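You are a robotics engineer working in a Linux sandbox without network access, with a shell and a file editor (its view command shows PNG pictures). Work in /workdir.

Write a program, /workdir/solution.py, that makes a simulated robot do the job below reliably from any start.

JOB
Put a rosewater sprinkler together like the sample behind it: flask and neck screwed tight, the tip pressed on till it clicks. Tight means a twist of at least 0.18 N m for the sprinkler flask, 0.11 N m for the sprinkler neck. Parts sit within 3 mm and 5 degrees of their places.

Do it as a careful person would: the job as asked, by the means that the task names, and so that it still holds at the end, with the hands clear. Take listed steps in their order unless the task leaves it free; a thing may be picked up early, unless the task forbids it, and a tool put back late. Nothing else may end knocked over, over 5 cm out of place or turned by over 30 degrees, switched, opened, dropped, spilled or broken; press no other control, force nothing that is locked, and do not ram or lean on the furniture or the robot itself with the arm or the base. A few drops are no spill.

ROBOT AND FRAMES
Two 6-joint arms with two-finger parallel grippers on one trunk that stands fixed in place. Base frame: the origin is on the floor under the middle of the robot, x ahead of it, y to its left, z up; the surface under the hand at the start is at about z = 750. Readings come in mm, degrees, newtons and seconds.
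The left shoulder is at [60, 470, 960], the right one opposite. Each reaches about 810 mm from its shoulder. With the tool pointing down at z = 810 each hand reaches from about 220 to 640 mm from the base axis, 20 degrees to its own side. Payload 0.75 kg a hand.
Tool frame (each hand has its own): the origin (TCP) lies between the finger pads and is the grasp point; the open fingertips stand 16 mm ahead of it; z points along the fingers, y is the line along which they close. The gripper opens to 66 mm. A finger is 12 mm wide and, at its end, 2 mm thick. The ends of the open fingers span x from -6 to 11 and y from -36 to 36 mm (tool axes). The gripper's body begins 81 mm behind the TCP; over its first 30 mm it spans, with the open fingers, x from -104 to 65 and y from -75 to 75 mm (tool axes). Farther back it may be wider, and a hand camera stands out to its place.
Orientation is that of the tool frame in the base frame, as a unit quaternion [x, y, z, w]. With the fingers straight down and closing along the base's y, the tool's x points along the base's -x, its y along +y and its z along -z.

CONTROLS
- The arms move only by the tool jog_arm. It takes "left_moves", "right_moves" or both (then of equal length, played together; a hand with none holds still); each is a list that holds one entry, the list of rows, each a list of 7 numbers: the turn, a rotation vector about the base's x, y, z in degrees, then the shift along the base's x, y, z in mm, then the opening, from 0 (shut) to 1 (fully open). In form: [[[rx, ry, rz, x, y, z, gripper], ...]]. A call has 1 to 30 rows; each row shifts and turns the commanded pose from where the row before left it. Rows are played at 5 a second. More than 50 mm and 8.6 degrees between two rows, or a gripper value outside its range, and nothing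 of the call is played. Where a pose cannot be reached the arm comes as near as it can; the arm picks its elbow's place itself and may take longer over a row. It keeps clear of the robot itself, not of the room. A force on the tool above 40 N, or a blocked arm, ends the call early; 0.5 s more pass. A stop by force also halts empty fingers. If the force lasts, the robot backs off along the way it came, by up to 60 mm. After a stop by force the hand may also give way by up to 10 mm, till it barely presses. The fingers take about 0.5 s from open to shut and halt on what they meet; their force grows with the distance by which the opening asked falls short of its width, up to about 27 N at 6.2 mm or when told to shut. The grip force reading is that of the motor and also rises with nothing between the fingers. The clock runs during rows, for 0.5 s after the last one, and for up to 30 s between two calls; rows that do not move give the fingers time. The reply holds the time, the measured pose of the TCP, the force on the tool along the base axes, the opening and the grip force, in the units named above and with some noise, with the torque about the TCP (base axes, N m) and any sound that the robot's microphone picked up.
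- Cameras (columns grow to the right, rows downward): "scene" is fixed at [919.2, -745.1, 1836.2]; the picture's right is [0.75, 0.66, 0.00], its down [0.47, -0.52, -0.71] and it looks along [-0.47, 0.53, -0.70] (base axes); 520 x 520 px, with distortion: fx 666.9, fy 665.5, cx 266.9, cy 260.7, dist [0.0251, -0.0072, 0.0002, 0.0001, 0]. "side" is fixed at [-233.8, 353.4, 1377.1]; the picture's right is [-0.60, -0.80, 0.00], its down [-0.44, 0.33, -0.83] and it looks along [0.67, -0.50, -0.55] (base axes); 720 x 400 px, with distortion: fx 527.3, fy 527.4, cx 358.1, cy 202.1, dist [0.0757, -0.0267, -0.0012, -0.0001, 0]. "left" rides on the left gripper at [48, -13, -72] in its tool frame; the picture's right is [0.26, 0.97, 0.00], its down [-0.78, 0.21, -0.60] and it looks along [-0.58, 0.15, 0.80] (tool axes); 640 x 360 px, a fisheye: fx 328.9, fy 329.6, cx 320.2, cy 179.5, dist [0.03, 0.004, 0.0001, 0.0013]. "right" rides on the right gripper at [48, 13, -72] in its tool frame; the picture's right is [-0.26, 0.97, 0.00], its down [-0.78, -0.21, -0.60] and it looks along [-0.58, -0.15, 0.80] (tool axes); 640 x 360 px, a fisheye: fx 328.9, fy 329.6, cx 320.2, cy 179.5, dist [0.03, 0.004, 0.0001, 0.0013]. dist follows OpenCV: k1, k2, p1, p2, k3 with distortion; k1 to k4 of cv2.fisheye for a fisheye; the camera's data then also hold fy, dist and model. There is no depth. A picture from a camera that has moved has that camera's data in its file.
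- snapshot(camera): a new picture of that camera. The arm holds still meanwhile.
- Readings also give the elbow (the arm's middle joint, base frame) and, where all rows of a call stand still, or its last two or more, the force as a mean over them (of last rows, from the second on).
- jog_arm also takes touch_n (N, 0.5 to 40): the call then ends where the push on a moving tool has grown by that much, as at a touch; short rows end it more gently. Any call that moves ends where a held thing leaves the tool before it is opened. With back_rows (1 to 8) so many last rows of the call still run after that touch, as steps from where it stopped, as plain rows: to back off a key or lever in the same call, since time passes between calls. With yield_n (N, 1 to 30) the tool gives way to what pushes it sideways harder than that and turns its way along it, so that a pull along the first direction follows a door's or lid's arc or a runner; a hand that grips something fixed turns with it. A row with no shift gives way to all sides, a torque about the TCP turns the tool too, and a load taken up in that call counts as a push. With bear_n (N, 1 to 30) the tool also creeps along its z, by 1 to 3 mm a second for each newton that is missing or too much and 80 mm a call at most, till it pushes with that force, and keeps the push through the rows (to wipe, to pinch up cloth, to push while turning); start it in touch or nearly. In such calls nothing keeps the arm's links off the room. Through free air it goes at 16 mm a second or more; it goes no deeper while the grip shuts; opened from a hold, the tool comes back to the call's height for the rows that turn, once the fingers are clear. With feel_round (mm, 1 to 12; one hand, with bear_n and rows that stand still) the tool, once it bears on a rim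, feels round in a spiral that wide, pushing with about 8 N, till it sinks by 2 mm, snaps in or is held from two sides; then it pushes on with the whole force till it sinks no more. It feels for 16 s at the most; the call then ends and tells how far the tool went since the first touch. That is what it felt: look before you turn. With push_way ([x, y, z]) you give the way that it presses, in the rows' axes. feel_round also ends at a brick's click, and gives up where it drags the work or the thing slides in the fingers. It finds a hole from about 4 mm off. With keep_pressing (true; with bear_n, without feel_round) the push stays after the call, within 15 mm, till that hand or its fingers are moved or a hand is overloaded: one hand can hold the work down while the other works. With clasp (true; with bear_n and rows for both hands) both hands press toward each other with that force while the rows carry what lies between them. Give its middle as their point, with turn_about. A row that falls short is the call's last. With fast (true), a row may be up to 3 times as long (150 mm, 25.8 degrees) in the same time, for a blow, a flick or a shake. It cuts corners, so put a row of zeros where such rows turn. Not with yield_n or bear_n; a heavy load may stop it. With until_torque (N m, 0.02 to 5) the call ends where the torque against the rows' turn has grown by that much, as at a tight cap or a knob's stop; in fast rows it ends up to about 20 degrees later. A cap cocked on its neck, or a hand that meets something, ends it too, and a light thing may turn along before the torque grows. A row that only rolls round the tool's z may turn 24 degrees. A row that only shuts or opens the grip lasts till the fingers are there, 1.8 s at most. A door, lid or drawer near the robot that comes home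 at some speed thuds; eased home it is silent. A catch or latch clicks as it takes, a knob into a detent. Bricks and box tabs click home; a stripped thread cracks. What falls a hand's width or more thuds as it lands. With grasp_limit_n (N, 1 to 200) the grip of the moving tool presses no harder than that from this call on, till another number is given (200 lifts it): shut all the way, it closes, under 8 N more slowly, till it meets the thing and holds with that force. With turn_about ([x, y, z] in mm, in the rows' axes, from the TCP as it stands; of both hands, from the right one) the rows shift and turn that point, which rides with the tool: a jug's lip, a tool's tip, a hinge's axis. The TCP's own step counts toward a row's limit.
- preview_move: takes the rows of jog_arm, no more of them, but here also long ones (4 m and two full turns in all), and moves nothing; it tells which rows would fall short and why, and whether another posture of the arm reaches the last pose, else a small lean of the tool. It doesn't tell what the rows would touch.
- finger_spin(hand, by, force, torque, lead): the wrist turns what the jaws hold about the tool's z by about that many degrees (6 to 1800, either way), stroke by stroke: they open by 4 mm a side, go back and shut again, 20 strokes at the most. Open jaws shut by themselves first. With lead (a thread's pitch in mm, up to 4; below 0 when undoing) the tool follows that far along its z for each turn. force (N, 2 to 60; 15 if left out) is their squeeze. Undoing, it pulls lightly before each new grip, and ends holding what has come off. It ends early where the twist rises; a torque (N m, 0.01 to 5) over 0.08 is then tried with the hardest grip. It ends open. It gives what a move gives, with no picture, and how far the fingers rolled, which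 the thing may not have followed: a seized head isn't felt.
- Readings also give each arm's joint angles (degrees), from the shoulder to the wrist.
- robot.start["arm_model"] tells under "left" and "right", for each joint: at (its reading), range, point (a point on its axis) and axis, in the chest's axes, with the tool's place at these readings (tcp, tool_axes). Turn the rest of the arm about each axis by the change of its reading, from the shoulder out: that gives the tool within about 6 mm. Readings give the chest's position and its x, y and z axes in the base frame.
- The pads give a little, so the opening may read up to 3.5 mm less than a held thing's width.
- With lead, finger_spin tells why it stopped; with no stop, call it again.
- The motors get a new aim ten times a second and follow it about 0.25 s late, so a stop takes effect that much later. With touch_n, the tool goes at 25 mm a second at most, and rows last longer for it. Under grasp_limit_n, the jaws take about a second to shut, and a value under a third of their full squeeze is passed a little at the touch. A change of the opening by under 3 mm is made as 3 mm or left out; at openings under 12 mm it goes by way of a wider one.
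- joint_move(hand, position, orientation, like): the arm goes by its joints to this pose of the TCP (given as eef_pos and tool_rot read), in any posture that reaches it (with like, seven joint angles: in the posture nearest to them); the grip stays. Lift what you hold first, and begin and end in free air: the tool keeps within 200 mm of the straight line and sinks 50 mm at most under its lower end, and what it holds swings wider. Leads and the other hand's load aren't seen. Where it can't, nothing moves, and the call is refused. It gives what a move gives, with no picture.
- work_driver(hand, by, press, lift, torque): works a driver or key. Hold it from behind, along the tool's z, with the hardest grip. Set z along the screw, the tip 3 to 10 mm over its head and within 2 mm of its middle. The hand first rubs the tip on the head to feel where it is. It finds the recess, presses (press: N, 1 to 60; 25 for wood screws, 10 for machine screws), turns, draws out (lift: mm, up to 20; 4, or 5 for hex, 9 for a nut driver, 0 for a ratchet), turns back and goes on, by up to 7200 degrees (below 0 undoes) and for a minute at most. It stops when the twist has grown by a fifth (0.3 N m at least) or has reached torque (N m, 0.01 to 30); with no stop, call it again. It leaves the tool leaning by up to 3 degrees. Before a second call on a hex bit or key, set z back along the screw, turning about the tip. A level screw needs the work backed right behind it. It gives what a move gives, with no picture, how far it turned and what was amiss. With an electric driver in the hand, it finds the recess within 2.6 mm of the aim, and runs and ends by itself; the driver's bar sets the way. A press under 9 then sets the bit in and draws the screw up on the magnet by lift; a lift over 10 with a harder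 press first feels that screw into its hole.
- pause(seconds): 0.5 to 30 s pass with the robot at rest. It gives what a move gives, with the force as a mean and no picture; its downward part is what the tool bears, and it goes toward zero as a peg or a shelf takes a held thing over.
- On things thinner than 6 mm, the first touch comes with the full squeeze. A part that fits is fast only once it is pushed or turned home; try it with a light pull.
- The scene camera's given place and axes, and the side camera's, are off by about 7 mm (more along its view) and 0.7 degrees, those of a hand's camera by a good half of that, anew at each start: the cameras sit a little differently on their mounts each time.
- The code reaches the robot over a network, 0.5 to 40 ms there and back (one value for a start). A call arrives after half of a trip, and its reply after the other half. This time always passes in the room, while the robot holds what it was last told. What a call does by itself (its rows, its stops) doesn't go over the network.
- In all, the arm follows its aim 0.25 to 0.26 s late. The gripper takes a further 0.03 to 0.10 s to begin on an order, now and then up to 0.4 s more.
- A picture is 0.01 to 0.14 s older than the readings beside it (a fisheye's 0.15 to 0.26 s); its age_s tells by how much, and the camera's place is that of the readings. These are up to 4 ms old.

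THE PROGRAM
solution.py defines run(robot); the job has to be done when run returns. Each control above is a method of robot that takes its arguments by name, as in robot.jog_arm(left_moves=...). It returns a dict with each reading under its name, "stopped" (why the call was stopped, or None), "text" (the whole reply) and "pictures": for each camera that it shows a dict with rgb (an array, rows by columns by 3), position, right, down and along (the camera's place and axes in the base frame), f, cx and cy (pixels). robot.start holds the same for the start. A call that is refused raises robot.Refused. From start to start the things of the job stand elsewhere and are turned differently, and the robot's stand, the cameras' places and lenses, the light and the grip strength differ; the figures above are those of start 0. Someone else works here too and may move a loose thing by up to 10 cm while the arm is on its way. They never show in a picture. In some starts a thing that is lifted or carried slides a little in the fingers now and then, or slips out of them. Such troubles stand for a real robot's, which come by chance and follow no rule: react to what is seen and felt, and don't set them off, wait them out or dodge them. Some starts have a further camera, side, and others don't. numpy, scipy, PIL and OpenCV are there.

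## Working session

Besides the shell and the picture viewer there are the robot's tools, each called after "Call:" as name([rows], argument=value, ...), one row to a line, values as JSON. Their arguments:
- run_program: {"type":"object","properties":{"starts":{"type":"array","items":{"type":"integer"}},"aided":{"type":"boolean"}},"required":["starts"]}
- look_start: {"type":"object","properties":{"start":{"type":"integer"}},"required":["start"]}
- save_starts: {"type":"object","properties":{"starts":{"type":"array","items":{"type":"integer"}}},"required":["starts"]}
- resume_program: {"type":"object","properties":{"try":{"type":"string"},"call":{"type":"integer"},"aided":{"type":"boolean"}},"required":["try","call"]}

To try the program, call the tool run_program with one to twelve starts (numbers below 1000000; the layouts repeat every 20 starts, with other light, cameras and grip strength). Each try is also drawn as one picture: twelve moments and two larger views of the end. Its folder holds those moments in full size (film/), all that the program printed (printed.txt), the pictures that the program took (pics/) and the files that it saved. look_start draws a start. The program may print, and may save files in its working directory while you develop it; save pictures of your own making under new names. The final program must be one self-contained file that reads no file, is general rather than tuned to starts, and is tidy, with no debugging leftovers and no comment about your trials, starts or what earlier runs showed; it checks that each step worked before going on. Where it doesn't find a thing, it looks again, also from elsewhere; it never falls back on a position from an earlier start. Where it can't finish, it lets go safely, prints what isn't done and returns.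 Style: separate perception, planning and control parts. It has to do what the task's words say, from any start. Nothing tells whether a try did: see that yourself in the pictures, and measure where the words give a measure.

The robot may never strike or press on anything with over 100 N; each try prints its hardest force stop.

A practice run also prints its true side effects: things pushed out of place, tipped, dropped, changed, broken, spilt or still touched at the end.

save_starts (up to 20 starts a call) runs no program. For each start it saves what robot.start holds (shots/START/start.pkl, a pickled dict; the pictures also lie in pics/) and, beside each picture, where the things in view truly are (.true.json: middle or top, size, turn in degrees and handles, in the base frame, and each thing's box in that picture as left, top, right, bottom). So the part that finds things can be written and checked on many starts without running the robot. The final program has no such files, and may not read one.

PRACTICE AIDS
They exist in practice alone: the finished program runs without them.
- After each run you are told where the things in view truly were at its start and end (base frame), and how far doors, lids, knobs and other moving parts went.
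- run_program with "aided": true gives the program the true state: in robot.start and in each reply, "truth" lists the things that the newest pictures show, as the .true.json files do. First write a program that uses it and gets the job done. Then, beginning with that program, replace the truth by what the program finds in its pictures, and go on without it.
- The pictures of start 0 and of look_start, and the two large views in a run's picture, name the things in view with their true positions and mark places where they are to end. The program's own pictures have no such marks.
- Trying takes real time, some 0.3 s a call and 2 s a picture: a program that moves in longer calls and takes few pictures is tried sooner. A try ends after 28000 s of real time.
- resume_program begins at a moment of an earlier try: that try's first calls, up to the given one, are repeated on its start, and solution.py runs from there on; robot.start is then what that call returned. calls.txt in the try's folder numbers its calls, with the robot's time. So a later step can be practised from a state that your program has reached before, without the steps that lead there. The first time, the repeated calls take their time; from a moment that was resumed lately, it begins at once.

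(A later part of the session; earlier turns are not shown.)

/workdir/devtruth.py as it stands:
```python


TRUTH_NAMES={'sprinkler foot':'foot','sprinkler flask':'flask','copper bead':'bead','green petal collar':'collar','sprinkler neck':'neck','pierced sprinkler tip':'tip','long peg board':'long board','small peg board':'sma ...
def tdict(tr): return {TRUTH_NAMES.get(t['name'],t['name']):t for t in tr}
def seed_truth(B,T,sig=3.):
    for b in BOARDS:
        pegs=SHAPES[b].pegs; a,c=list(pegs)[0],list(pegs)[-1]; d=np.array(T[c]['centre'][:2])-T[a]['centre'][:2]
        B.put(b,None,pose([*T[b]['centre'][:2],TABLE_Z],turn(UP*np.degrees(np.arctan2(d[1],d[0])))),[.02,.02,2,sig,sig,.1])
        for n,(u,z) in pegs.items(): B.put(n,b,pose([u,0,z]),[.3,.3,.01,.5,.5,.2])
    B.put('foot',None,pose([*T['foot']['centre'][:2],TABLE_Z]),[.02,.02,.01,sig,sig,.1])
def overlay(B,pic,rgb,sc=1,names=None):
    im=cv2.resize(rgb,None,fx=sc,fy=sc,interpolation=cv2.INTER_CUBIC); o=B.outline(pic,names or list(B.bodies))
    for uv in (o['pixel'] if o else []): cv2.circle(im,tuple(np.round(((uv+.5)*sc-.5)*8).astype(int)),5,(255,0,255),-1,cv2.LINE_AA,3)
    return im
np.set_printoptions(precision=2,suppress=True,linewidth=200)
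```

```bash
cd /workdir && wc -l src/*.py && cat mkdev.sh && cat src/a_geometry.py
```

```text
  389 src/a_geometry.py
  356 src/b_belief.py
  261 src/c_eyes.py
  338 src/d_planning.py
  526 src/e_control.py
 1870 total
./mk.sh src/a_geometry.py src/b_belief.py src/c_eyes.py src/d_planning.py src/e_control.py devtruth.py dev3.py ${1:-e11.py}
"""Puts a rosewater sprinkler together: foot, bead, flask, collar, neck, tip.

Lengths are in mm, angles in degrees, poses are 4 x 4 matrices in the base frame.
"""
from collections import namedtuple
from copy import copy
from itertools import islice, product

import cv2
import numpy as np
from scipy.spatial.transform import Rotation

HANDS = ("left", "right")
OTHER = {"left": "right", "right": "left"}
TABLE_Z = 750.0
OPENING = 66.0
UP = np.array([0.0, 0.0, 1.0])
DEG = np.pi / 180


# ======================================================================== geometry

def turn(vector):
    """Rotation matrix of a rotation vector in degrees."""
    return cv2.Rodrigues(np.asarray(vector, float) * DEG)[0]


def turn_vector(rotation):
    return Rotation.from_matrix(rotation).as_rotvec() / DEG


def pose(position=(0, 0, 0), rotation=np.eye(3)):
    result = np.eye(4)
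    result[:3, :3], result[:3, 3] = rotation, position
    return result


def inverse(frame):
    return pose(-frame[:3, 3] @ frame[:3, :3], frame[:3, :3].T)


def outward(frame, points):
    """Points given in a frame, in the axes that the frame itself is given in."""
    return np.asarray(points, float) @ frame[:3, :3].T + frame[:3, 3]


def inward(frame, points):
    return (np.asarray(points, float) - frame[:3, 3]) @ frame[:3, :3]


def shifted(frame, shift):
    return pose(frame[:3, 3] + shift, frame[:3, :3])


def difference(goal, frame):
    """The turn and the shift that take a frame to a goal."""
    return np.r_[turn_vector(goal[:3, :3] @ frame[:3, :3].T), goal[:3, 3] - frame[:3, 3]]


def unit(vectors):
    return vectors / (np.linalg.norm(vectors, axis=-1, keepdims=True) + 1e-12)


def angle_between(a, b):
    return np.arctan2(np.linalg.norm(np.cross(a, b)), np.dot(a, b)) / DEG


def rotation_onto(a, b):
    """The shortest rotation that takes direction a to direction b."""
    return turn(unit(np.cross(a, b)) * angle_between(a, b))


def bearing(vector):
    return np.arctan2(vector[1], vector[0]) / DEG


def ramp(values, low, high):
    return np.clip((values - low) / (high - low), 0, 1)


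class Lens:
    """A pinhole camera with distortion, or a fisheye."""

    def __init__(self, data):
        self.focal = np.array([data["f"], data.get("fy", data["f"])], float)
        self.centre = np.array([data["cx"], data["cy"]], float)
        self.k = np.array(data.get("dist", [0] * 5), float)
        self.fisheye = data.get("model") == "fisheye"
        self.size = np.array(data["rgb"].shape[1::-1])

    def project(self, points):
        k = self.k
        if self.fisheye:
            radius = np.hypot(points[..., 0], points[..., 1]) + 1e-12
            angle = np.arctan2(radius, points[..., 2])
            a2 = angle * angle
            scale = angle * (1 + a2 * (k[0] + a2 * (k[1] + a2 * (k[2] + a2 * k[3])))) / radius
            return points[..., :2] * scale[..., None] * self.focal + self.centre
        depth = np.maximum(points[..., 2], 1e-6)
        x, y = points[..., 0] / depth, points[..., 1] / depth
        r2 = np.minimum(x * x + y * y, 2.0)
        scale = 1 + r2 * (k[0] + r2 * (k[1] + r2 * k[4]))
        plane = np.stack([x * scale + 2 * k[2] * x * y + k[3] * (r2 + 2 * x * x),
                          y * scale + k[2] * (r2 + 2 * y * y) + 2 * k[3] * x * y], -1)
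        return plane * self.focal + self.centre

    def covers(self, pixels, margin=5):
        return ((pixels > margin) & (pixels < self.size - 1 - margin)).all(-1)


class Chain:
    """Kinematics of one arm. Twists are columns: the turn, then the shift of the origin.

    Joint angles are counted alike for both arms: the first about the vertical, the two rolls against the tool's z.
    """
    MOVING = [0, 1, 3, 4, 5, 6]

    def __init__(self, start, hand):
        model = start["arm_model"][hand]
        chest = pose(start["chest position"], np.array(start["chest axes"], float).T)
        tool_axes = Rotation.from_matrix(np.array(model["tool_axes"], float).T).as_matrix()
        self.tool = chest @ pose(model["tcp"], tool_axes)
        axes = unit(np.array(model["axis"], float)[self.MOVING] @ chest[:3, :3].T)
        self.points = outward(chest, np.array(model["point"])[self.MOVING])
        self.signs = np.sign([axes[0] @ UP, 1, 1, axes[3] @ (self.points[2] - self.points[4]), 1, -axes[5] @ self.tool[:3, 2]])
        self.axes = axes * self.signs[:, None]
        self.limits = np.sort(np.array(model["range"], float)[self.MOVING] * self.signs[:, None])
        self.zero = self.from_reading(model["at"])
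        self.shoulder = self.points[1]

    def from_reading(self, angles):
        return np.array(angles, float)[self.MOVING] * self.signs

    def to_reading(self, joints):
        return np.insert(joints * self.signs, 2, 0.0).tolist()

    def links(self, joints):
        """How far each link has moved from the model's posture."""
        frames, frame = [], np.eye(4)
        for point, axis, angle in zip(self.points, self.axes, joints - self.zero):
            rotation = turn(axis * angle)
            frame = frame @ pose(point - rotation @ point, rotation)
            frames.append(frame)
        return np.array(frames)

    def forward(self, joints):
        return self.links(joints)[-1] @ self.tool

    def forward_twists(self, joints):
        frames = self.links(joints)
        axes = np.einsum("nij,nj->ni", frames[:, :3, :3], self.axes) * DEG
        points = np.einsum("nij,nj->ni", frames[:, :3, :3], self.points) + frames[:, :3, 3]
        return frames[-1] @ self.tool, np.vstack([axes.T, np.cross(points, axes).T])

    def forward_rates(self, joints):
        """The tool's pose, and its turn and the shift of its point for a degree of each joint."""
        tool, twists = self.forward_twists(joints)
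        return tool, np.vstack([twists[:3] / DEG, twists[3:] + np.cross(twists[:3].T, tool[:3, 3]).T])

    def solve(self, goal, seed):
        """Joint angles near the seed that give the pose, or None."""
        joints = np.array(seed, float)
        for _ in range(40):
            tool, rates = self.forward_rates(joints)
            error = difference(goal, tool)
            if np.abs(error).max() < 1e-3:
                return joints
            step = np.linalg.solve(rates.T @ rates + 1e-4 * np.eye(6), rates.T @ error)
            joints += step * min(1.0, 20 / np.abs(step).max())
        return None

    def refine(self, joints, read):
        """The joint angles that agree best with the rounded readings of both the joints and the tool's pose."""
        tool, rates = self.forward_rates(joints)
        weights = np.array([0.5, 0.5, 0.5, 0.4, 0.4, 0.4])
        return joints + np.linalg.solve(np.eye(6) + rates.T * weights @ rates, rates.T * weights @ difference(read, tool))


# ======================================================================== shapes

FELT, WOOD, BRASS, COPPER, ENAMEL, RUBBER = range(6)
LIMB, CREASE = 0, 1


class Edges:
    """Sampled edges: points, tangents, directions out of the material, kind, material, weight."""

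    def __init__(self):
        self.pieces = []

    def add(self, points, tangents, normals, kind, material, weight=1.0):
        count = len(points)
        self.pieces.append((points, np.broadcast_to(tangents, (count, 3)), np.broadcast_to(normals, (count, 3)),
                            np.broadcast_to(kind, count), np.full(count, material), np.full(count, weight)))

    def arrays(self):
        return [np.concatenate(column) for column in zip(*self.pieces)]


class Lathe:
    """A solid of revolution; its profile (radius, height) runs from the bottom to the top."""

    def __init__(self, material, profile, bore=None):
        self.material, self.bore = material, bore
        self.profile = np.array(profile, float)
        self.radius, self.height = self.profile.max(0)
        heights = np.linspace(0, self.height, int(self.height / 9) + 2)
        self.skin = np.vstack([self._circle(r, 12, 0)[0] * r + z * UP for z in heights for r in [self.radius_at(z)]])
        self.rings = np.array([self._circle(16.0, 2 * np.pi, 0)[0] * r + z * UP for r, z in self.profile])
        self.heart = self._circle(1.0, 1.0, 0)[0] * self.radius / 2 + self.profile[self.profile[:, 0].argmax(), 1] * UP

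    def radius_at(self, height):
        return float(np.interp(height, self.profile[:, 1], self.profile[:, 0]))

    def edges(self, eye, step):
        corners = np.vstack([[0, 0], self.profile, [0, self.height]])
        spans = np.diff(corners, axis=0)
        lengths = np.linalg.norm(spans, axis=1)
        faces = np.c_[spans[:, 1], -spans[:, 0]] / lengths[:, None]
        toward = np.arctan2(eye[1], eye[0])
        swing = faces[:, 0] * (np.hypot(eye[0], eye[1]) + 1e-6)
        level = faces[:, 1] * (eye[2] - corners[:-1, 1]) - faces[:, 0] * corners[:-1, 0]
        edges = Edges()
        for i in np.flatnonzero(np.abs(level) < np.abs(swing)):
            count = max(1, round(lengths[i] / step))
            along = corners[i] + ((np.arange(count) + 0.5) / count)[:, None] * spans[i]
            for side in (1, -1):
                angle = toward + side * np.arccos(-level[i] / swing[i])
                plane = np.array([[np.cos(angle), np.sin(angle), 0], UP])
                edges.add(along @ plane, spans[i] @ plane / lengths[i], faces[i] @ plane, LIMB, self.material)
        for i in range(1, len(corners) - 1):
            bend = np.arctan2(spans[i - 1, 0] * spans[i, 1] - spans[i - 1, 1] * spans[i, 0], spans[i - 1] @ spans[i])
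            if bend <= 0:
                continue
            radial, tangent = self._circle(corners[i, 0], step, toward)
            facing = radial[:, 0] * np.cos(toward) + radial[:, 1] * np.sin(toward)
            below, above = (swing[j] * facing + level[j] > 0 for j in (i - 1, i))
            crease = below & above
            keep = (below != above) | (crease & (bend > 1.0))
            normal = np.where(crease[:, None], [1.0, 0.0], faces[i - 1] + faces[i])
            edges.add((corners[i, 0] * radial + corners[i, 1] * UP)[keep], tangent[keep],
                      (normal[:, :1] * radial + normal[:, 1:] * UP)[keep], crease[keep].astype(int), self.material)
        if self.bore and eye[2] > self.height:
            radial, tangent = self._circle(self.bore, step, toward)
            edges.add(self.bore * radial + self.height * UP, tangent, -radial, CREASE, self.material)
        return edges.arrays()

    @staticmethod
    def _circle(radius, step, start):
        count = max(8, int(2 * np.pi * radius / step))
        angles = start + (np.arange(count) + 0.5) / count * 2 * np.pi
        cos, sin, zero = np.cos(angles), np.sin(angles), np.zeros(count)
        return np.c_[cos, sin, zero], np.c_[-sin, cos, zero]

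    def hides(self, eye, points, grow):
        """Which of the points lie behind this solid, grown by so much, as seen from the eye."""
        rays = eye - points
        reach = np.linalg.norm(rays, axis=1, keepdims=True)
        rays = rays / reach
        rising = np.diff(self.profile[:, 1]) > 0.05
        (r0, z0), (r1, z1) = self.profile[:-1][rising].T, self.profile[1:][rising].T
        dz = np.where(np.abs(rays[:, 2:]) < 1e-6, 1e-6, rays[:, 2:])
        enter, leave = (z0 + 0.02 - points[:, 2:]) / dz, (z1 - 0.02 - points[:, 2:]) / dz
        near, far = np.maximum(np.minimum(enter, leave), 0.6), np.minimum(np.maximum(enter, leave), reach)
        slope = (r1 - r0) / (z1 - z0)
        radius, growth = r0 + grow + slope * (points[:, 2:] - z0), slope * dz
        a = (rays[:, :2] ** 2).sum(1, keepdims=True) - growth ** 2
        b = (points[:, :2] * rays[:, :2]).sum(1, keepdims=True) - radius * growth
        c = (points[:, :2] ** 2).sum(1, keepdims=True) - radius ** 2
        deepest = np.clip(-b / np.maximum(a, 1e-9), near, far)
        inside = np.min([a * t * t + 2 * b * t + c for t in (near, far, deepest)], axis=0) < 0
        return ((near < far) & inside).any(1)


class Board:
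    """A wooden tray lined with felt; pegs maps each part to its place along the tray and its height."""
    material, height, rim, felt_z = FELT, 10.5, 5.64, 11.4

    def __init__(self, length, pegs):
        self.half, self.pegs = np.array([length / 2, 44.9]), pegs
        self.radius = np.linalg.norm(self.half)
        self.corners = np.array([[1, -1], [1, 1], [-1, 1], [-1, -1.0]]) * self.half
        self.skin = np.array([[along, 0, 29.0] for along, _ in pegs.values()])
        self.heart = np.array([turn(UP * angle) @ [28, 0, self.felt_z] for angle in range(0, 360, 45)])

    def edges(self, eye, step):
        corners = np.array([[1, -1], [1, 1], [-1, 1], [-1, -1], [1, -1.0]])
        edges = Edges()
        for a, b in zip(corners[:-1], corners[1:]):
            normal = (a + b) / 2
            facing = eye[:2] @ normal > self.half @ np.abs(normal)
            lines = [(self.half - self.rim, self.felt_z, LIMB, FELT, 1.0),
                     (self.half, self.height, CREASE if facing else LIMB, WOOD, 1.0)]
            if facing:
                lines.append((self.half, 0.0, LIMB, WOOD, 0.3))
            for half, height, kind, material, weight in lines:
                count = max(3, int(np.linalg.norm((b - a) * half) / step / 2))
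                along = (np.arange(count) + 0.5) / count * 0.94 + 0.03
                edges.add(np.c_[(a + along[:, None] * (b - a)) * half, np.full(count, height)],
                          np.r_[(b - a) / 2, 0], np.r_[normal, 0], kind, material, weight)
        return edges.arrays()

    def hides(self, eye, points, grow):
        rays = eye - points
        rays = np.where(np.abs(rays) < 1e-9, 1e-9, rays)
        low = (np.r_[0.3 - self.half, 0] - points) / rays
        high = (np.r_[self.half - 0.3, self.height - 0.3] - points) / rays
        return np.maximum(np.minimum(low, high).max(1), 0) < np.minimum(np.maximum(low, high).min(1), 1)


class Fingers:
    """The edges of both fingers that their hand's camera sees against the room."""
    CORNERS = np.array([[-1.14, 0.02, 15.38], [8.65, 0.56, 16.86], [-22.86, 6.09, -45.0], [15.82, 17.56, -20.0]])
    LINES = ((0, 1, 0.15, 0.85), (0, 2, 0.04, 1.0), (1, 3, 0.04, 1.0))
    SMALLEST_GAP = 33.0

    def __init__(self, gap):
        self.gap = gap

    def edges(self, eye, step):
        edges = Edges()
        for side in (1, -1):
            corners = (self.CORNERS + [0, self.gap / 2, 0]) * [1, side, 1]
            for a, b, first, last in self.LINES:
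                span = corners[b] - corners[a]
                along = np.linspace(first, last, max(2, int(np.linalg.norm(span) / step / 1.5)))
                normal = unit(np.cross(span, corners[a] - eye))
                normal *= np.sign(normal @ (corners[a] - corners.mean(0)))
                edges.add(corners[a] + along[:, None] * span, unit(span), normal, LIMB, RUBBER)
        return edges.arrays()

    def hides(self, eye, points):
        rays, hidden = unit(points - eye), np.zeros(len(points), bool)
        for side in (1, -1):
            corners = (self.CORNERS + [0, self.gap / 2, 0]) * [1, side, 1]
            behind = np.maximum(points[:, 1] * side, eye[1] * side) > self.gap / 2
            for a, b, _, _ in self.LINES:
                normal = unit(np.cross(corners[b] - corners[a], corners[a] - eye))
                behind &= rays @ normal * np.sign(normal @ (corners[a] - corners.mean(0))) < 0.012
            hidden |= behind
        return hidden


SHAPES = {
    "foot": Lathe(BRASS, [(35.5, 0), (36.6, 1.8), (36.6, 5), (35.4, 7.9), (25.6, 12.7), (15.9, 18.1), (11, 24.1),
                          (9.5, 28.6), (8.9, 34.8), (12.1, 41.6), (12.1, 42.2), (3.8, 42.2), (3.8, 65.1), (3.1, 67)]),
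    "bead": Lathe(COPPER, [(9.6, 0), (15, 5.6), (15.1, 6.9), (14.4, 9.6), (9.5, 14.1)], bore=4.7),
    "flask": Lathe(BRASS, [(10.8, 0), (10.8, 4.5), (17.7, 9.2), (25.1, 17.5), (27.1, 22), (29.1, 35.1), (27.7, 44.4),
                           (24.9, 52.5), (16.2, 62.8), (11.7, 67.3), (12.9, 72.5), (4.6, 72.5), (4.6, 90), (4.1, 92)]),
    "collar": Lathe(ENAMEL, [(11.1, 0), (19.1, 3.3), (20.3, 5.7), (20.1, 7.9), (11.4, 11)], bore=5.7),
    "neck": Lathe(BRASS, [(11.2, 0), (12.1, 5.9), (10.8, 14.1), (7.8, 21.6), (7.4, 40.1), (5.9, 82.5), (8, 87),
                          (8, 90), (4, 90), (4, 97.6), (3.1, 99.1)]),
    "tip": Lathe(BRASS, [(8.1, 0), (8.1, 4.2), (13, 11.2), (14.1, 16.7), (12.9, 22.6), (7.9, 26.8), (3.3, 28)]),
    "small board": Board(170.0, {"collar": (-45, 20), "flask": (45, 12)}),
    "long board": Board(180.0, {"neck": (-60, 12), "bead": (0, 20), "tip": (60, 12)}),
}
BOARDS = ("small board", "long board")

# A grip is the height of the pads' middle over a part's bottom, and the part's width there.
Grip = namedtuple("Grip", "height width")
# For a screwed part: the grip to turn it, the twist to reach (N m), and the push (N) that keeps the foot from turning along.
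Thread = namedtuple("Thread", "grip twist push")
# What a part goes onto, the height of its bottom over that of its base when merely put on and when home, the grip to carry it.
Part = namedtuple("Part", "base loose home carry thread", defaults=(None,))
PARTS = {
    "foot": Part(None, 0.0, 0.0, Grip(39.0, 24.2)),
    "bead": Part("foot", 42.2, 42.2, Grip(6.5, 30.2)),
    "flask": Part("foot", 59.9, 56.3, Grip(35.0, 58.2), Thread(Grip(35.0, 58.2), 0.18, 7.0)),
    "collar": Part("flask", 72.5, 72.5, Grip(6.5, 40.6)),
    "neck": Part("flask", 87.6, 83.5, Grip(33.0, 15.5), Thread(Grip(11.0, 24.2), 0.11, 2.0)),
    "tip": Part("neck", 96.0, 90.0, Grip(16.7, 28.2)),
}


def whole_sprinkler():
    """The shape of all parts put together."""
    bottoms, profile = {None: 0.0}, []
    for name, part in PARTS.items():
        bottoms[name] = bottoms[part.base] + part.home
        own = SHAPES[name].profile + [0, bottoms[name]]
        profile = [point for point in profile if point[1] <= own[0, 1] + 0.01 and point[0] > 5] + list(own)
    return Lathe(BRASS, profile)


SHAPES["sample"] = whole_sprinkler()


class Setback(Exception):
    """A step did not work out; it may be tried again after a new look at things."""
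```

```bash
cd /workdir && cat src/b_belief.py
```

```text
# ======================================================================== perception: pictures

class Picture:
    """A picture with its colours sorted into materials, and with the robot's own parts masked."""

    def __init__(self, camera, data, joints, gaps):
        self.camera, self.joints, self.gaps = camera, joints, gaps
        self.lens = Lens(data)
        self.given = given_pose(data)
        rgb = data["rgb"].astype(np.float32)
        lab = cv2.cvtColor(cv2.GaussianBlur(rgb / 255, (0, 0), 0.7), cv2.COLOR_RGB2Lab)
        self.materials = self._materials(rgb)
        self.colour = np.dstack([lab * np.float32([0.6, 1, 1]), 20 * ramp(self.materials[ENAMEL], 0.35, 1)])
        self.masked = self._robot_mask(rgb)

    @staticmethod
    def _materials(rgb):
        smooth = np.log(cv2.GaussianBlur(rgb, (0, 0), 0.8) + 12)
        red, yellow = smooth[..., 0] - smooth[..., 1], smooth[..., 1] - smooth[..., 2]
        light = rgb.mean(2)
        grey = (light > 60) & (rgb.max(2) < 245) & (np.abs(red - 0.03) < 0.1) & (np.abs(yellow - 0.1) < 0.11)
        if grey.sum() < 100:
            grey = np.ones_like(grey)
        red, yellow, level = red - np.median(red[grey]), yellow - np.median(yellow[grey]), np.median(light[grey])
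        glare = ramp(smooth[..., :2].mean(2), np.log(min(1.45 * level, 225) + 12), np.log(min(1.8 * level, 250) + 13))
        lit = ramp(light, 25, 45)
        felt = ramp(-red, 0.12, 0.3)
        wood = ramp(red, 0.04, 0.13) * ramp(yellow, 0.03, 0.1) * lit
        brass = np.maximum(ramp(yellow, 0.06, 0.18) * ramp(red, -0.35, -0.15) * ramp(red, 0.22, 0.12) * lit, glare)
        copper = np.maximum(ramp(red, 0.12, 0.3), 0.7 * glare)
        enamel = cv2.morphologyEx(ramp(-red, 0.38, 0.68), cv2.MORPH_CLOSE, cv2.getStructuringElement(cv2.MORPH_ELLIPSE, (7, 7)))
        rubber = ramp(light, 0.7 * level, 0.4 * level) * (1 - felt)
        return np.float32([felt, wood, brass, copper, np.maximum(enamel, 0.35 * felt), rubber])

    @staticmethod
    def _robot_mask(rgb):
        smooth = cv2.GaussianBlur(rgb, (0, 0), 1.5)
        light = smooth.mean(2)
        dark = (light < 0.42 * np.percentile(light, 75)) & (smooth[..., 1] - smooth[..., 0] < 9)
        dark = cv2.morphologyEx(dark.astype(np.uint8), cv2.MORPH_OPEN, np.ones((5, 5)))
        _, labels, stats, _ = cv2.connectedComponentsWithStats(dark)
        large = stats[:, cv2.CC_STAT_AREA] > 1500
        large[0] = False
        return cv2.dilate(large[labels].astype(np.uint8), np.ones((9, 9))) > 0

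    def without(self, camera, bodies):
        """The same picture with some solids of revolution, given as shapes and poses, masked as well."""
        twin, mask = copy(self), np.zeros(self.masked.shape, np.uint8)
        for shape, frame in bodies:
            rings = inward(camera, outward(frame, shape.rings))
            for pair in zip(rings, rings[1:]):
                if np.min(pair, axis=(0, 1))[2] > 5:
                    cv2.fillConvexPoly(mask, cv2.convexHull(np.int32(self.lens.project(np.vstack(pair)).round())), 1)
        twin.masked = self.masked | (cv2.dilate(mask, np.ones((5, 5))) > 0)
        return twin

    @staticmethod
    def sample(image, pixels):
        pixels = pixels.astype(np.float32)
        return cv2.remap(image, pixels[..., 0], pixels[..., 1], cv2.INTER_LINEAR, borderMode=cv2.BORDER_REPLICATE)

    def material_at(self, camera, points, material):
        """How much the picture shows of a material at some points, and whether it shows those points at all."""
        local = inward(camera, points)
        pixels = self.lens.project(local)
        shown = (local[..., 2] > 5) & self.lens.covers(pixels)
        columns, rows = np.moveaxis(np.round(pixels).astype(int) * shown[..., None], -1, 0)
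        shown &= ~self.masked[rows, columns]
        return self.materials[material, rows, columns] * shown, shown

    def contrast(self, camera, inner, outer, material):
        """How much more of a material shows at the inner points than at the outer ones, and which pairs show."""
        (inside, shown), (outside, also_shown) = (self.material_at(camera, points, material) for points in (inner, outer))
        return (inside - outside) * (shown & also_shown), shown & also_shown

    def match(self, outline, spread):
        """For each outline point: how far along its normal the fitting edge lies, and how clear that edge is."""
        reach = np.ceil(3 * spread.max() + 2.5)
        steps = np.arange(-reach, reach + 0.1, 0.5)
        normals = outline["normal"]
        pixels = outline["pixel"][:, None] + steps[:, None] * normals[:, None]
        sideways = np.c_[normals[:, 1], -normals[:, 0]][:, None]
        colour = sum(self.sample(self.colour, pixels + k * sideways) for k in (-1, 0, 1)) / 3
        rows = np.arange(len(normals))
        material = np.array([self.sample(layer, pixels) for layer in self.materials])[outline["material"], rows]
        slope = np.linalg.norm(colour[:, 2:] - colour[:, :-2], axis=2)[:, 2:-2]
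        middle, steps = slope[:, 1:-1], steps[4:-4]
        crease = (outline["kind"] == CREASE)[:, None]
        gate = np.where(crease, 0.5 * (0.05 + material[:, :-8]), 0.05 + material[:, :-8] * (1 - 0.7 * material[:, 8:]))
        quality = ((middle >= slope[:, :-2]) & (middle > slope[:, 2:])) * middle / (middle + 5) * gate
        score = quality * np.exp(-steps ** 2 / (2 * spread[:, None] ** 2)) * (np.abs(steps) < 3 * spread[:, None])
        best = score.argmax(1)
        before, peak, after = (slope[rows, best + k] for k in range(3))
        fraction = 0.25 * (before - after) / np.minimum(before - 2 * peak + after, -1e-6)
        found = score[rows, best] > 0
        return (steps[best] + fraction) * found, quality[rows, best] * found


def given_pose(data):
    axes = Rotation.from_matrix(np.c_[data["right"], data["down"], data["along"]]).as_matrix()
    return pose(data["position"], axes)


def read_pose(reading, hand):
    return pose(reading[hand + "_eef_pos"], Rotation.from_quat(reading[hand + "_tool_rot"]).as_matrix())


# ======================================================================== perception: where things are

# A thing with its nominal place in the frame of its parent: the room (None), a hand or another body.
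Body = namedtuple("Body", "shape parent place")


class Belief:
    """One Gaussian over the arms' joint errors, the cameras' mounts and the poses of all bodies.

    Each has a block of six numbers. Pictures update them all at once, by fitting outlines to edges.
    """
    JOINT_ERROR = np.array([1.5, 1.5, 1.5, 2.5, 2.5, 3.0])
    JOINT_DRIFT = np.array([0.06, 0.08, 0.08, 0.15, 0.15, 0.15])
    DRIFT_LENGTH = 15.0
    HAND_MOUNT = np.array([0.45, 0.45, 0.45, 2.5, 2.5, 5.0])
    FIXED_MOUNT = np.array([0.6, 0.6, 0.6, 6.0, 6.0, 12.0])
    EDGE_NOISE = 1.5
    SPREADS = (9.0, 6.0, 4.0, 2.8, 2.0, 1.4, 1.1)

    def __init__(self, start):
        self.mean, self.covariance = np.zeros(0), np.zeros((0, 0))
        self.blocks, self.priors, self.bodies = {}, {}, {}
        self.chains = {hand: Chain(start, hand) for hand in HANDS}
        self.mounts = {hand: inverse(read_pose(start, hand)) @ given_pose(start["pictures"][hand]) for hand in HANDS}
        self.joints = {hand: self.chains[hand].zero for hand in HANDS}
        self.cameras = tuple(start["pictures"])
        for hand in HANDS:
            self._restart(("error", hand), self.JOINT_ERROR)
            self._restart(("drift", hand), self.JOINT_DRIFT)
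        for camera in self.cameras:
            self._restart(("mount", camera), self.HAND_MOUNT if camera in HANDS else self.FIXED_MOUNT)

    # ---------------------------------------------------------------- bookkeeping

    def _restart(self, key, sigma):
        if key not in self.blocks:
            self.blocks[key] = slice(len(self.mean), len(self.mean) + 6)
            self.mean, self.covariance = np.pad(self.mean, (0, 6)), np.pad(self.covariance, (0, 6))
        block = self.blocks[key]
        self.priors[key] = np.square(sigma)
        self.mean[block] = self.covariance[block] = self.covariance[:, block] = 0
        self.covariance[block, block] = np.diag(self.priors[key])

    def copy(self):
        twin = copy(self)
        for field in ("mean", "covariance", "blocks", "priors", "bodies", "joints"):
            setattr(twin, field, getattr(self, field).copy())
        return twin

    def put(self, name, parent, place, sigma):
        """Starts a body anew at a place in its parent's frame; sigma is for its turn, then its shift."""
        self.bodies[name] = Body(SHAPES[name], parent, place)
        self._restart(name, sigma)

    def loosen(self, key, sigma):
        block = self.blocks[key]
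        self.covariance[block, block] += np.diag(np.square(sigma))

    def forget_certainty(self):
        """Keeps the estimates but returns to the first uncertainty, so that pictures can be used once more."""
        self.covariance = np.diag(np.concatenate([self.priors[key] for key in self.blocks]))

    def hand_over(self, name, parent, sigma):
        """Ties a body, where it stands, to another parent, and adds to its uncertainty."""
        body, block = self.bodies[name], self.blocks[name]
        frame, twists = self.frame(name)
        parent_frame, parent_twists = self.frame(parent)
        change = np.eye(len(self.mean))
        change[block] = np.linalg.solve(self._own_twists(frame, frame), twists - parent_twists)
        self.covariance = change @ self.covariance @ change.T
        self.bodies[name] = body._replace(parent=parent, place=inverse(parent_frame) @ frame)
        self.mean[block] = 0
        self.loosen(name, sigma)

    def follow(self, joints):
        """Takes the arms' new readings; what was learnt for one posture only fades as they leave it."""
        for hand in HANDS:
            keep = self._kept_drift(hand, joints[hand])
            block = self.blocks["drift", hand]
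            self.mean[block] *= keep
            self.covariance[block] *= keep
            self.covariance[:, block] *= keep
            self.loosen(("drift", hand), self.JOINT_DRIFT * np.sqrt(1 - keep ** 2))
            self.joints[hand] = joints[hand]

    def _kept_drift(self, hand, joints):
        way = np.linalg.norm((joints - self.joints[hand]) * [1, 1, 1, 1, 1, 0.1])
        return np.exp(-way / self.DRIFT_LENGTH)

    def carrier(self, name):
        """The hand that a body goes with, or None."""
        while name in self.bodies:
            name = self.bodies[name].parent
        return name

    def stack(self, name):
        """A body and all that sit on it."""
        return [name, *(upper for other, body in self.bodies.items() if body.parent == name for upper in self.stack(other))]

    def ground(self, points):
        """The height of the table, or of a board's felt, under some points."""
        over = [(np.abs(inward(self.pose(name), points)[..., :2]) < SHAPES[name].half).all(-1) for name in BOARDS]
        return TABLE_Z + Board.felt_z * np.any(over, axis=0)

    def joint_error(self, hand, joints):
        """True less read joint angles, near these readings."""
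        drift = self.mean[self.blocks["drift", hand]] * self._kept_drift(hand, joints)
        return self.mean[self.blocks["error", hand]] + drift

    # ---------------------------------------------------------------- frames

    @staticmethod
    def _own_twists(frame, nominal):
        axes = frame[:3, :3] * DEG
        return np.block([[axes, np.zeros((3, 3))], [np.cross(frame[:3, 3], axes.T).T, nominal[:3, :3]]])

    def _displaced(self, key, nominal, twists):
        block = self.blocks[key]
        frame = nominal @ pose(self.mean[block][3:], turn(self.mean[block][:3]))
        twists = twists.copy()
        twists[:, block] += self._own_twists(frame, nominal)
        return frame, twists

    def frame(self, name):
        """The pose of a body or a tool, and how each number of the estimate moves it."""
        twists = np.zeros((6, len(self.mean)))
        if name is None:
            return np.eye(4), twists
        if name in HANDS:
            joints = self.joints[name]
            tool, by_joint = self.chains[name].forward_twists(joints + self.joint_error(name, joints))
            twists[:, self.blocks["error", name]] = twists[:, self.blocks["drift", name]] = by_joint
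            return tool, twists
        body = self.bodies[name]
        parent, twists = self.frame(body.parent)
        return self._displaced(name, parent @ body.place, twists)

    def camera_frame(self, picture):
        if picture.camera not in HANDS:
            return self._displaced(("mount", picture.camera), picture.given, self.frame(None)[1])
        tool, twists = self.frame(picture.camera)
        return self._displaced(("mount", picture.camera), tool @ self.mounts[picture.camera], twists)

    def pose(self, name):
        return self.frame(name)[0]

    def position(self, name):
        return self.pose(name)[:3, 3]

    def relative(self, name, other):
        return inverse(self.pose(other)) @ self.pose(name)

    def doubt(self, name, other, point):
        """Covariance of the gap between two frames at a point of the room."""
        twists = self.frame(name)[1] - self.frame(other)[1]
        rates = twists[3:] + np.cross(twists[:3].T, point).T
        return rates @ self.covariance @ rates.T

    # ---------------------------------------------------------------- fitting

    def outline(self, picture, names, spacing=3.5):
        """The visible edge points of these bodies, with the rate at which the estimate moves each across its edge."""
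        camera, camera_twists = self.camera_frame(picture)
        lens, eye = picture.lens, camera[:3, 3]
        frames = {name: self.frame(name) for name in self.bodies}
        seen = [(name, self.bodies[name].shape, *frames[name]) for name in names]
        fingers = None
        if picture.camera in HANDS:
            fingers, (tool, tool_twists) = Fingers(picture.gaps[picture.camera]), self.frame(picture.camera)
            if fingers.gap > Fingers.SMALLEST_GAP:
                seen.append(("fingers", fingers, tool, tool_twists))
        pieces = []
        for name, shape, frame, twists in seen:
            step = spacing * np.linalg.norm(eye - frame[:3, 3]) / lens.focal[0]
            points, tangents, normals, kind, material, weight = shape.edges(inward(frame, eye), step)
            points = outward(frame, points)
            local = inward(camera, points)
            pixels = lens.project(local)
            keep = (local[:, 2] > 5) & lens.covers(pixels)
            if name != "fingers":
                keep[keep] = ~picture.masked[pixels[keep, 1].astype(int), pixels[keep, 0].astype(int)]
                if fingers:
                    keep &= ~fingers.hides(inward(tool, eye), inward(tool, points))
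            for other, body in self.bodies.items():
                keep[keep] = ~self._hidden(body.shape, frames[other][0], eye, points[keep], -0.25 if other == name else 1.0)
            rates = np.stack([(lens.project(local[keep] + 1e-2 * axis) - pixels[keep]) / 1e-2 for axis in camera[:3, :3]], -1)
            along = unit(np.einsum("nij,nj->ni", rates, tangents[keep] @ frame[:3, :3].T))
            across = np.c_[-along[:, 1], along[:, 0]]
            gradient = np.einsum("ni,nij->nj", across, rates)
            side = np.where((gradient * (normals[keep] @ frame[:3, :3].T)).sum(1, keepdims=True) < 0, -1.0, 1.0)
            gradient *= side
            pieces.append(dict(name=np.full(keep.sum(), name), pixel=pixels[keep], normal=across * side, kind=kind[keep],
                               material=material[keep], weight=weight[keep],
                               rate=np.c_[np.cross(points[keep], gradient), gradient] @ (twists - camera_twists)))
        return {key: np.concatenate([piece[key] for piece in pieces]) for key in pieces[0]} if pieces else None

    @staticmethod
    def _hidden(shape, frame, eye, points, grow):
        middle = outward(frame, [0, 0, shape.height / 2]) - eye
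        size = np.hypot(shape.radius, shape.height / 2) + 2
        near = np.linalg.norm(np.cross(unit(points - eye), middle), axis=1) < size
        if near.any():
            near[near] = shape.hides(inward(frame, eye), inward(frame, points[near]), grow)
        return near

    def observe(self, picture, names, pins=()):
        """Fits these bodies to the picture. Returns, for each, how well it fits (0 to 1) and its count of edge points.

        Pins (body, point on it, pixel) tell roughly where a body shows; they only start the fit.
        """
        prior, information = self.mean.copy(), np.linalg.inv(self.covariance)
        for _ in range(3 if pins else 0):
            rates, misses = self._pinned(picture, pins)
            self.mean += np.linalg.solve(information + rates.T @ rates / 4, rates.T @ misses / 4 + information @ (prior - self.mean))
        for widest in self.SPREADS:
            outline = self.outline(picture, names)
            if outline is None or len(outline["name"]) < 3:
                self.mean = prior
                return {name: (0.0, 0) for name in names}
            rates = outline["rate"]
            spread = np.clip(2 * np.sqrt(((rates @ self.covariance) * rates).sum(1)), self.SPREADS[-1], widest)
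            misses, quality = picture.match(outline, spread)
            step = np.zeros_like(prior)
            for _ in range(5):
                left = misses - rates @ step
                weight = quality * outline["weight"] / (1 + (left / (0.6 * spread)) ** 2) / self.EDGE_NOISE ** 2
                total = information + rates.T @ (rates * weight[:, None])
                step = np.linalg.solve(total, rates.T @ (weight * misses) + information @ (prior - self.mean))
            self.mean += step
        self.covariance = np.linalg.inv((total + total.T) / 2)
        agreement = quality * (np.abs(misses - rates @ step) < 1.2)
        limb = outline["kind"] == LIMB
        return {name: (float(agreement[mine].mean()) if mine.any() else 0.0, int(mine.sum()))
                for name in (*names, "fingers") for mine in [limb & (outline["name"] == name)]}

    def _pinned(self, picture, pins):
        camera, camera_twists = self.camera_frame(picture)
        rates, misses = [], []
        for name, point, pixel in pins:
            frame, twists = self.frame(name)
            point = outward(frame, point)
            local = inward(camera, point)
            shown = picture.lens.project(local)
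            gradient = (picture.lens.project(local + 1e-2 * camera[:3, :3]) - shown).T / 1e-2
            rates.append(np.c_[np.cross(point, gradient), gradient] @ (twists - camera_twists))
            misses.append(pixel - shown)
        return np.vstack(rates), np.concatenate(misses)
```

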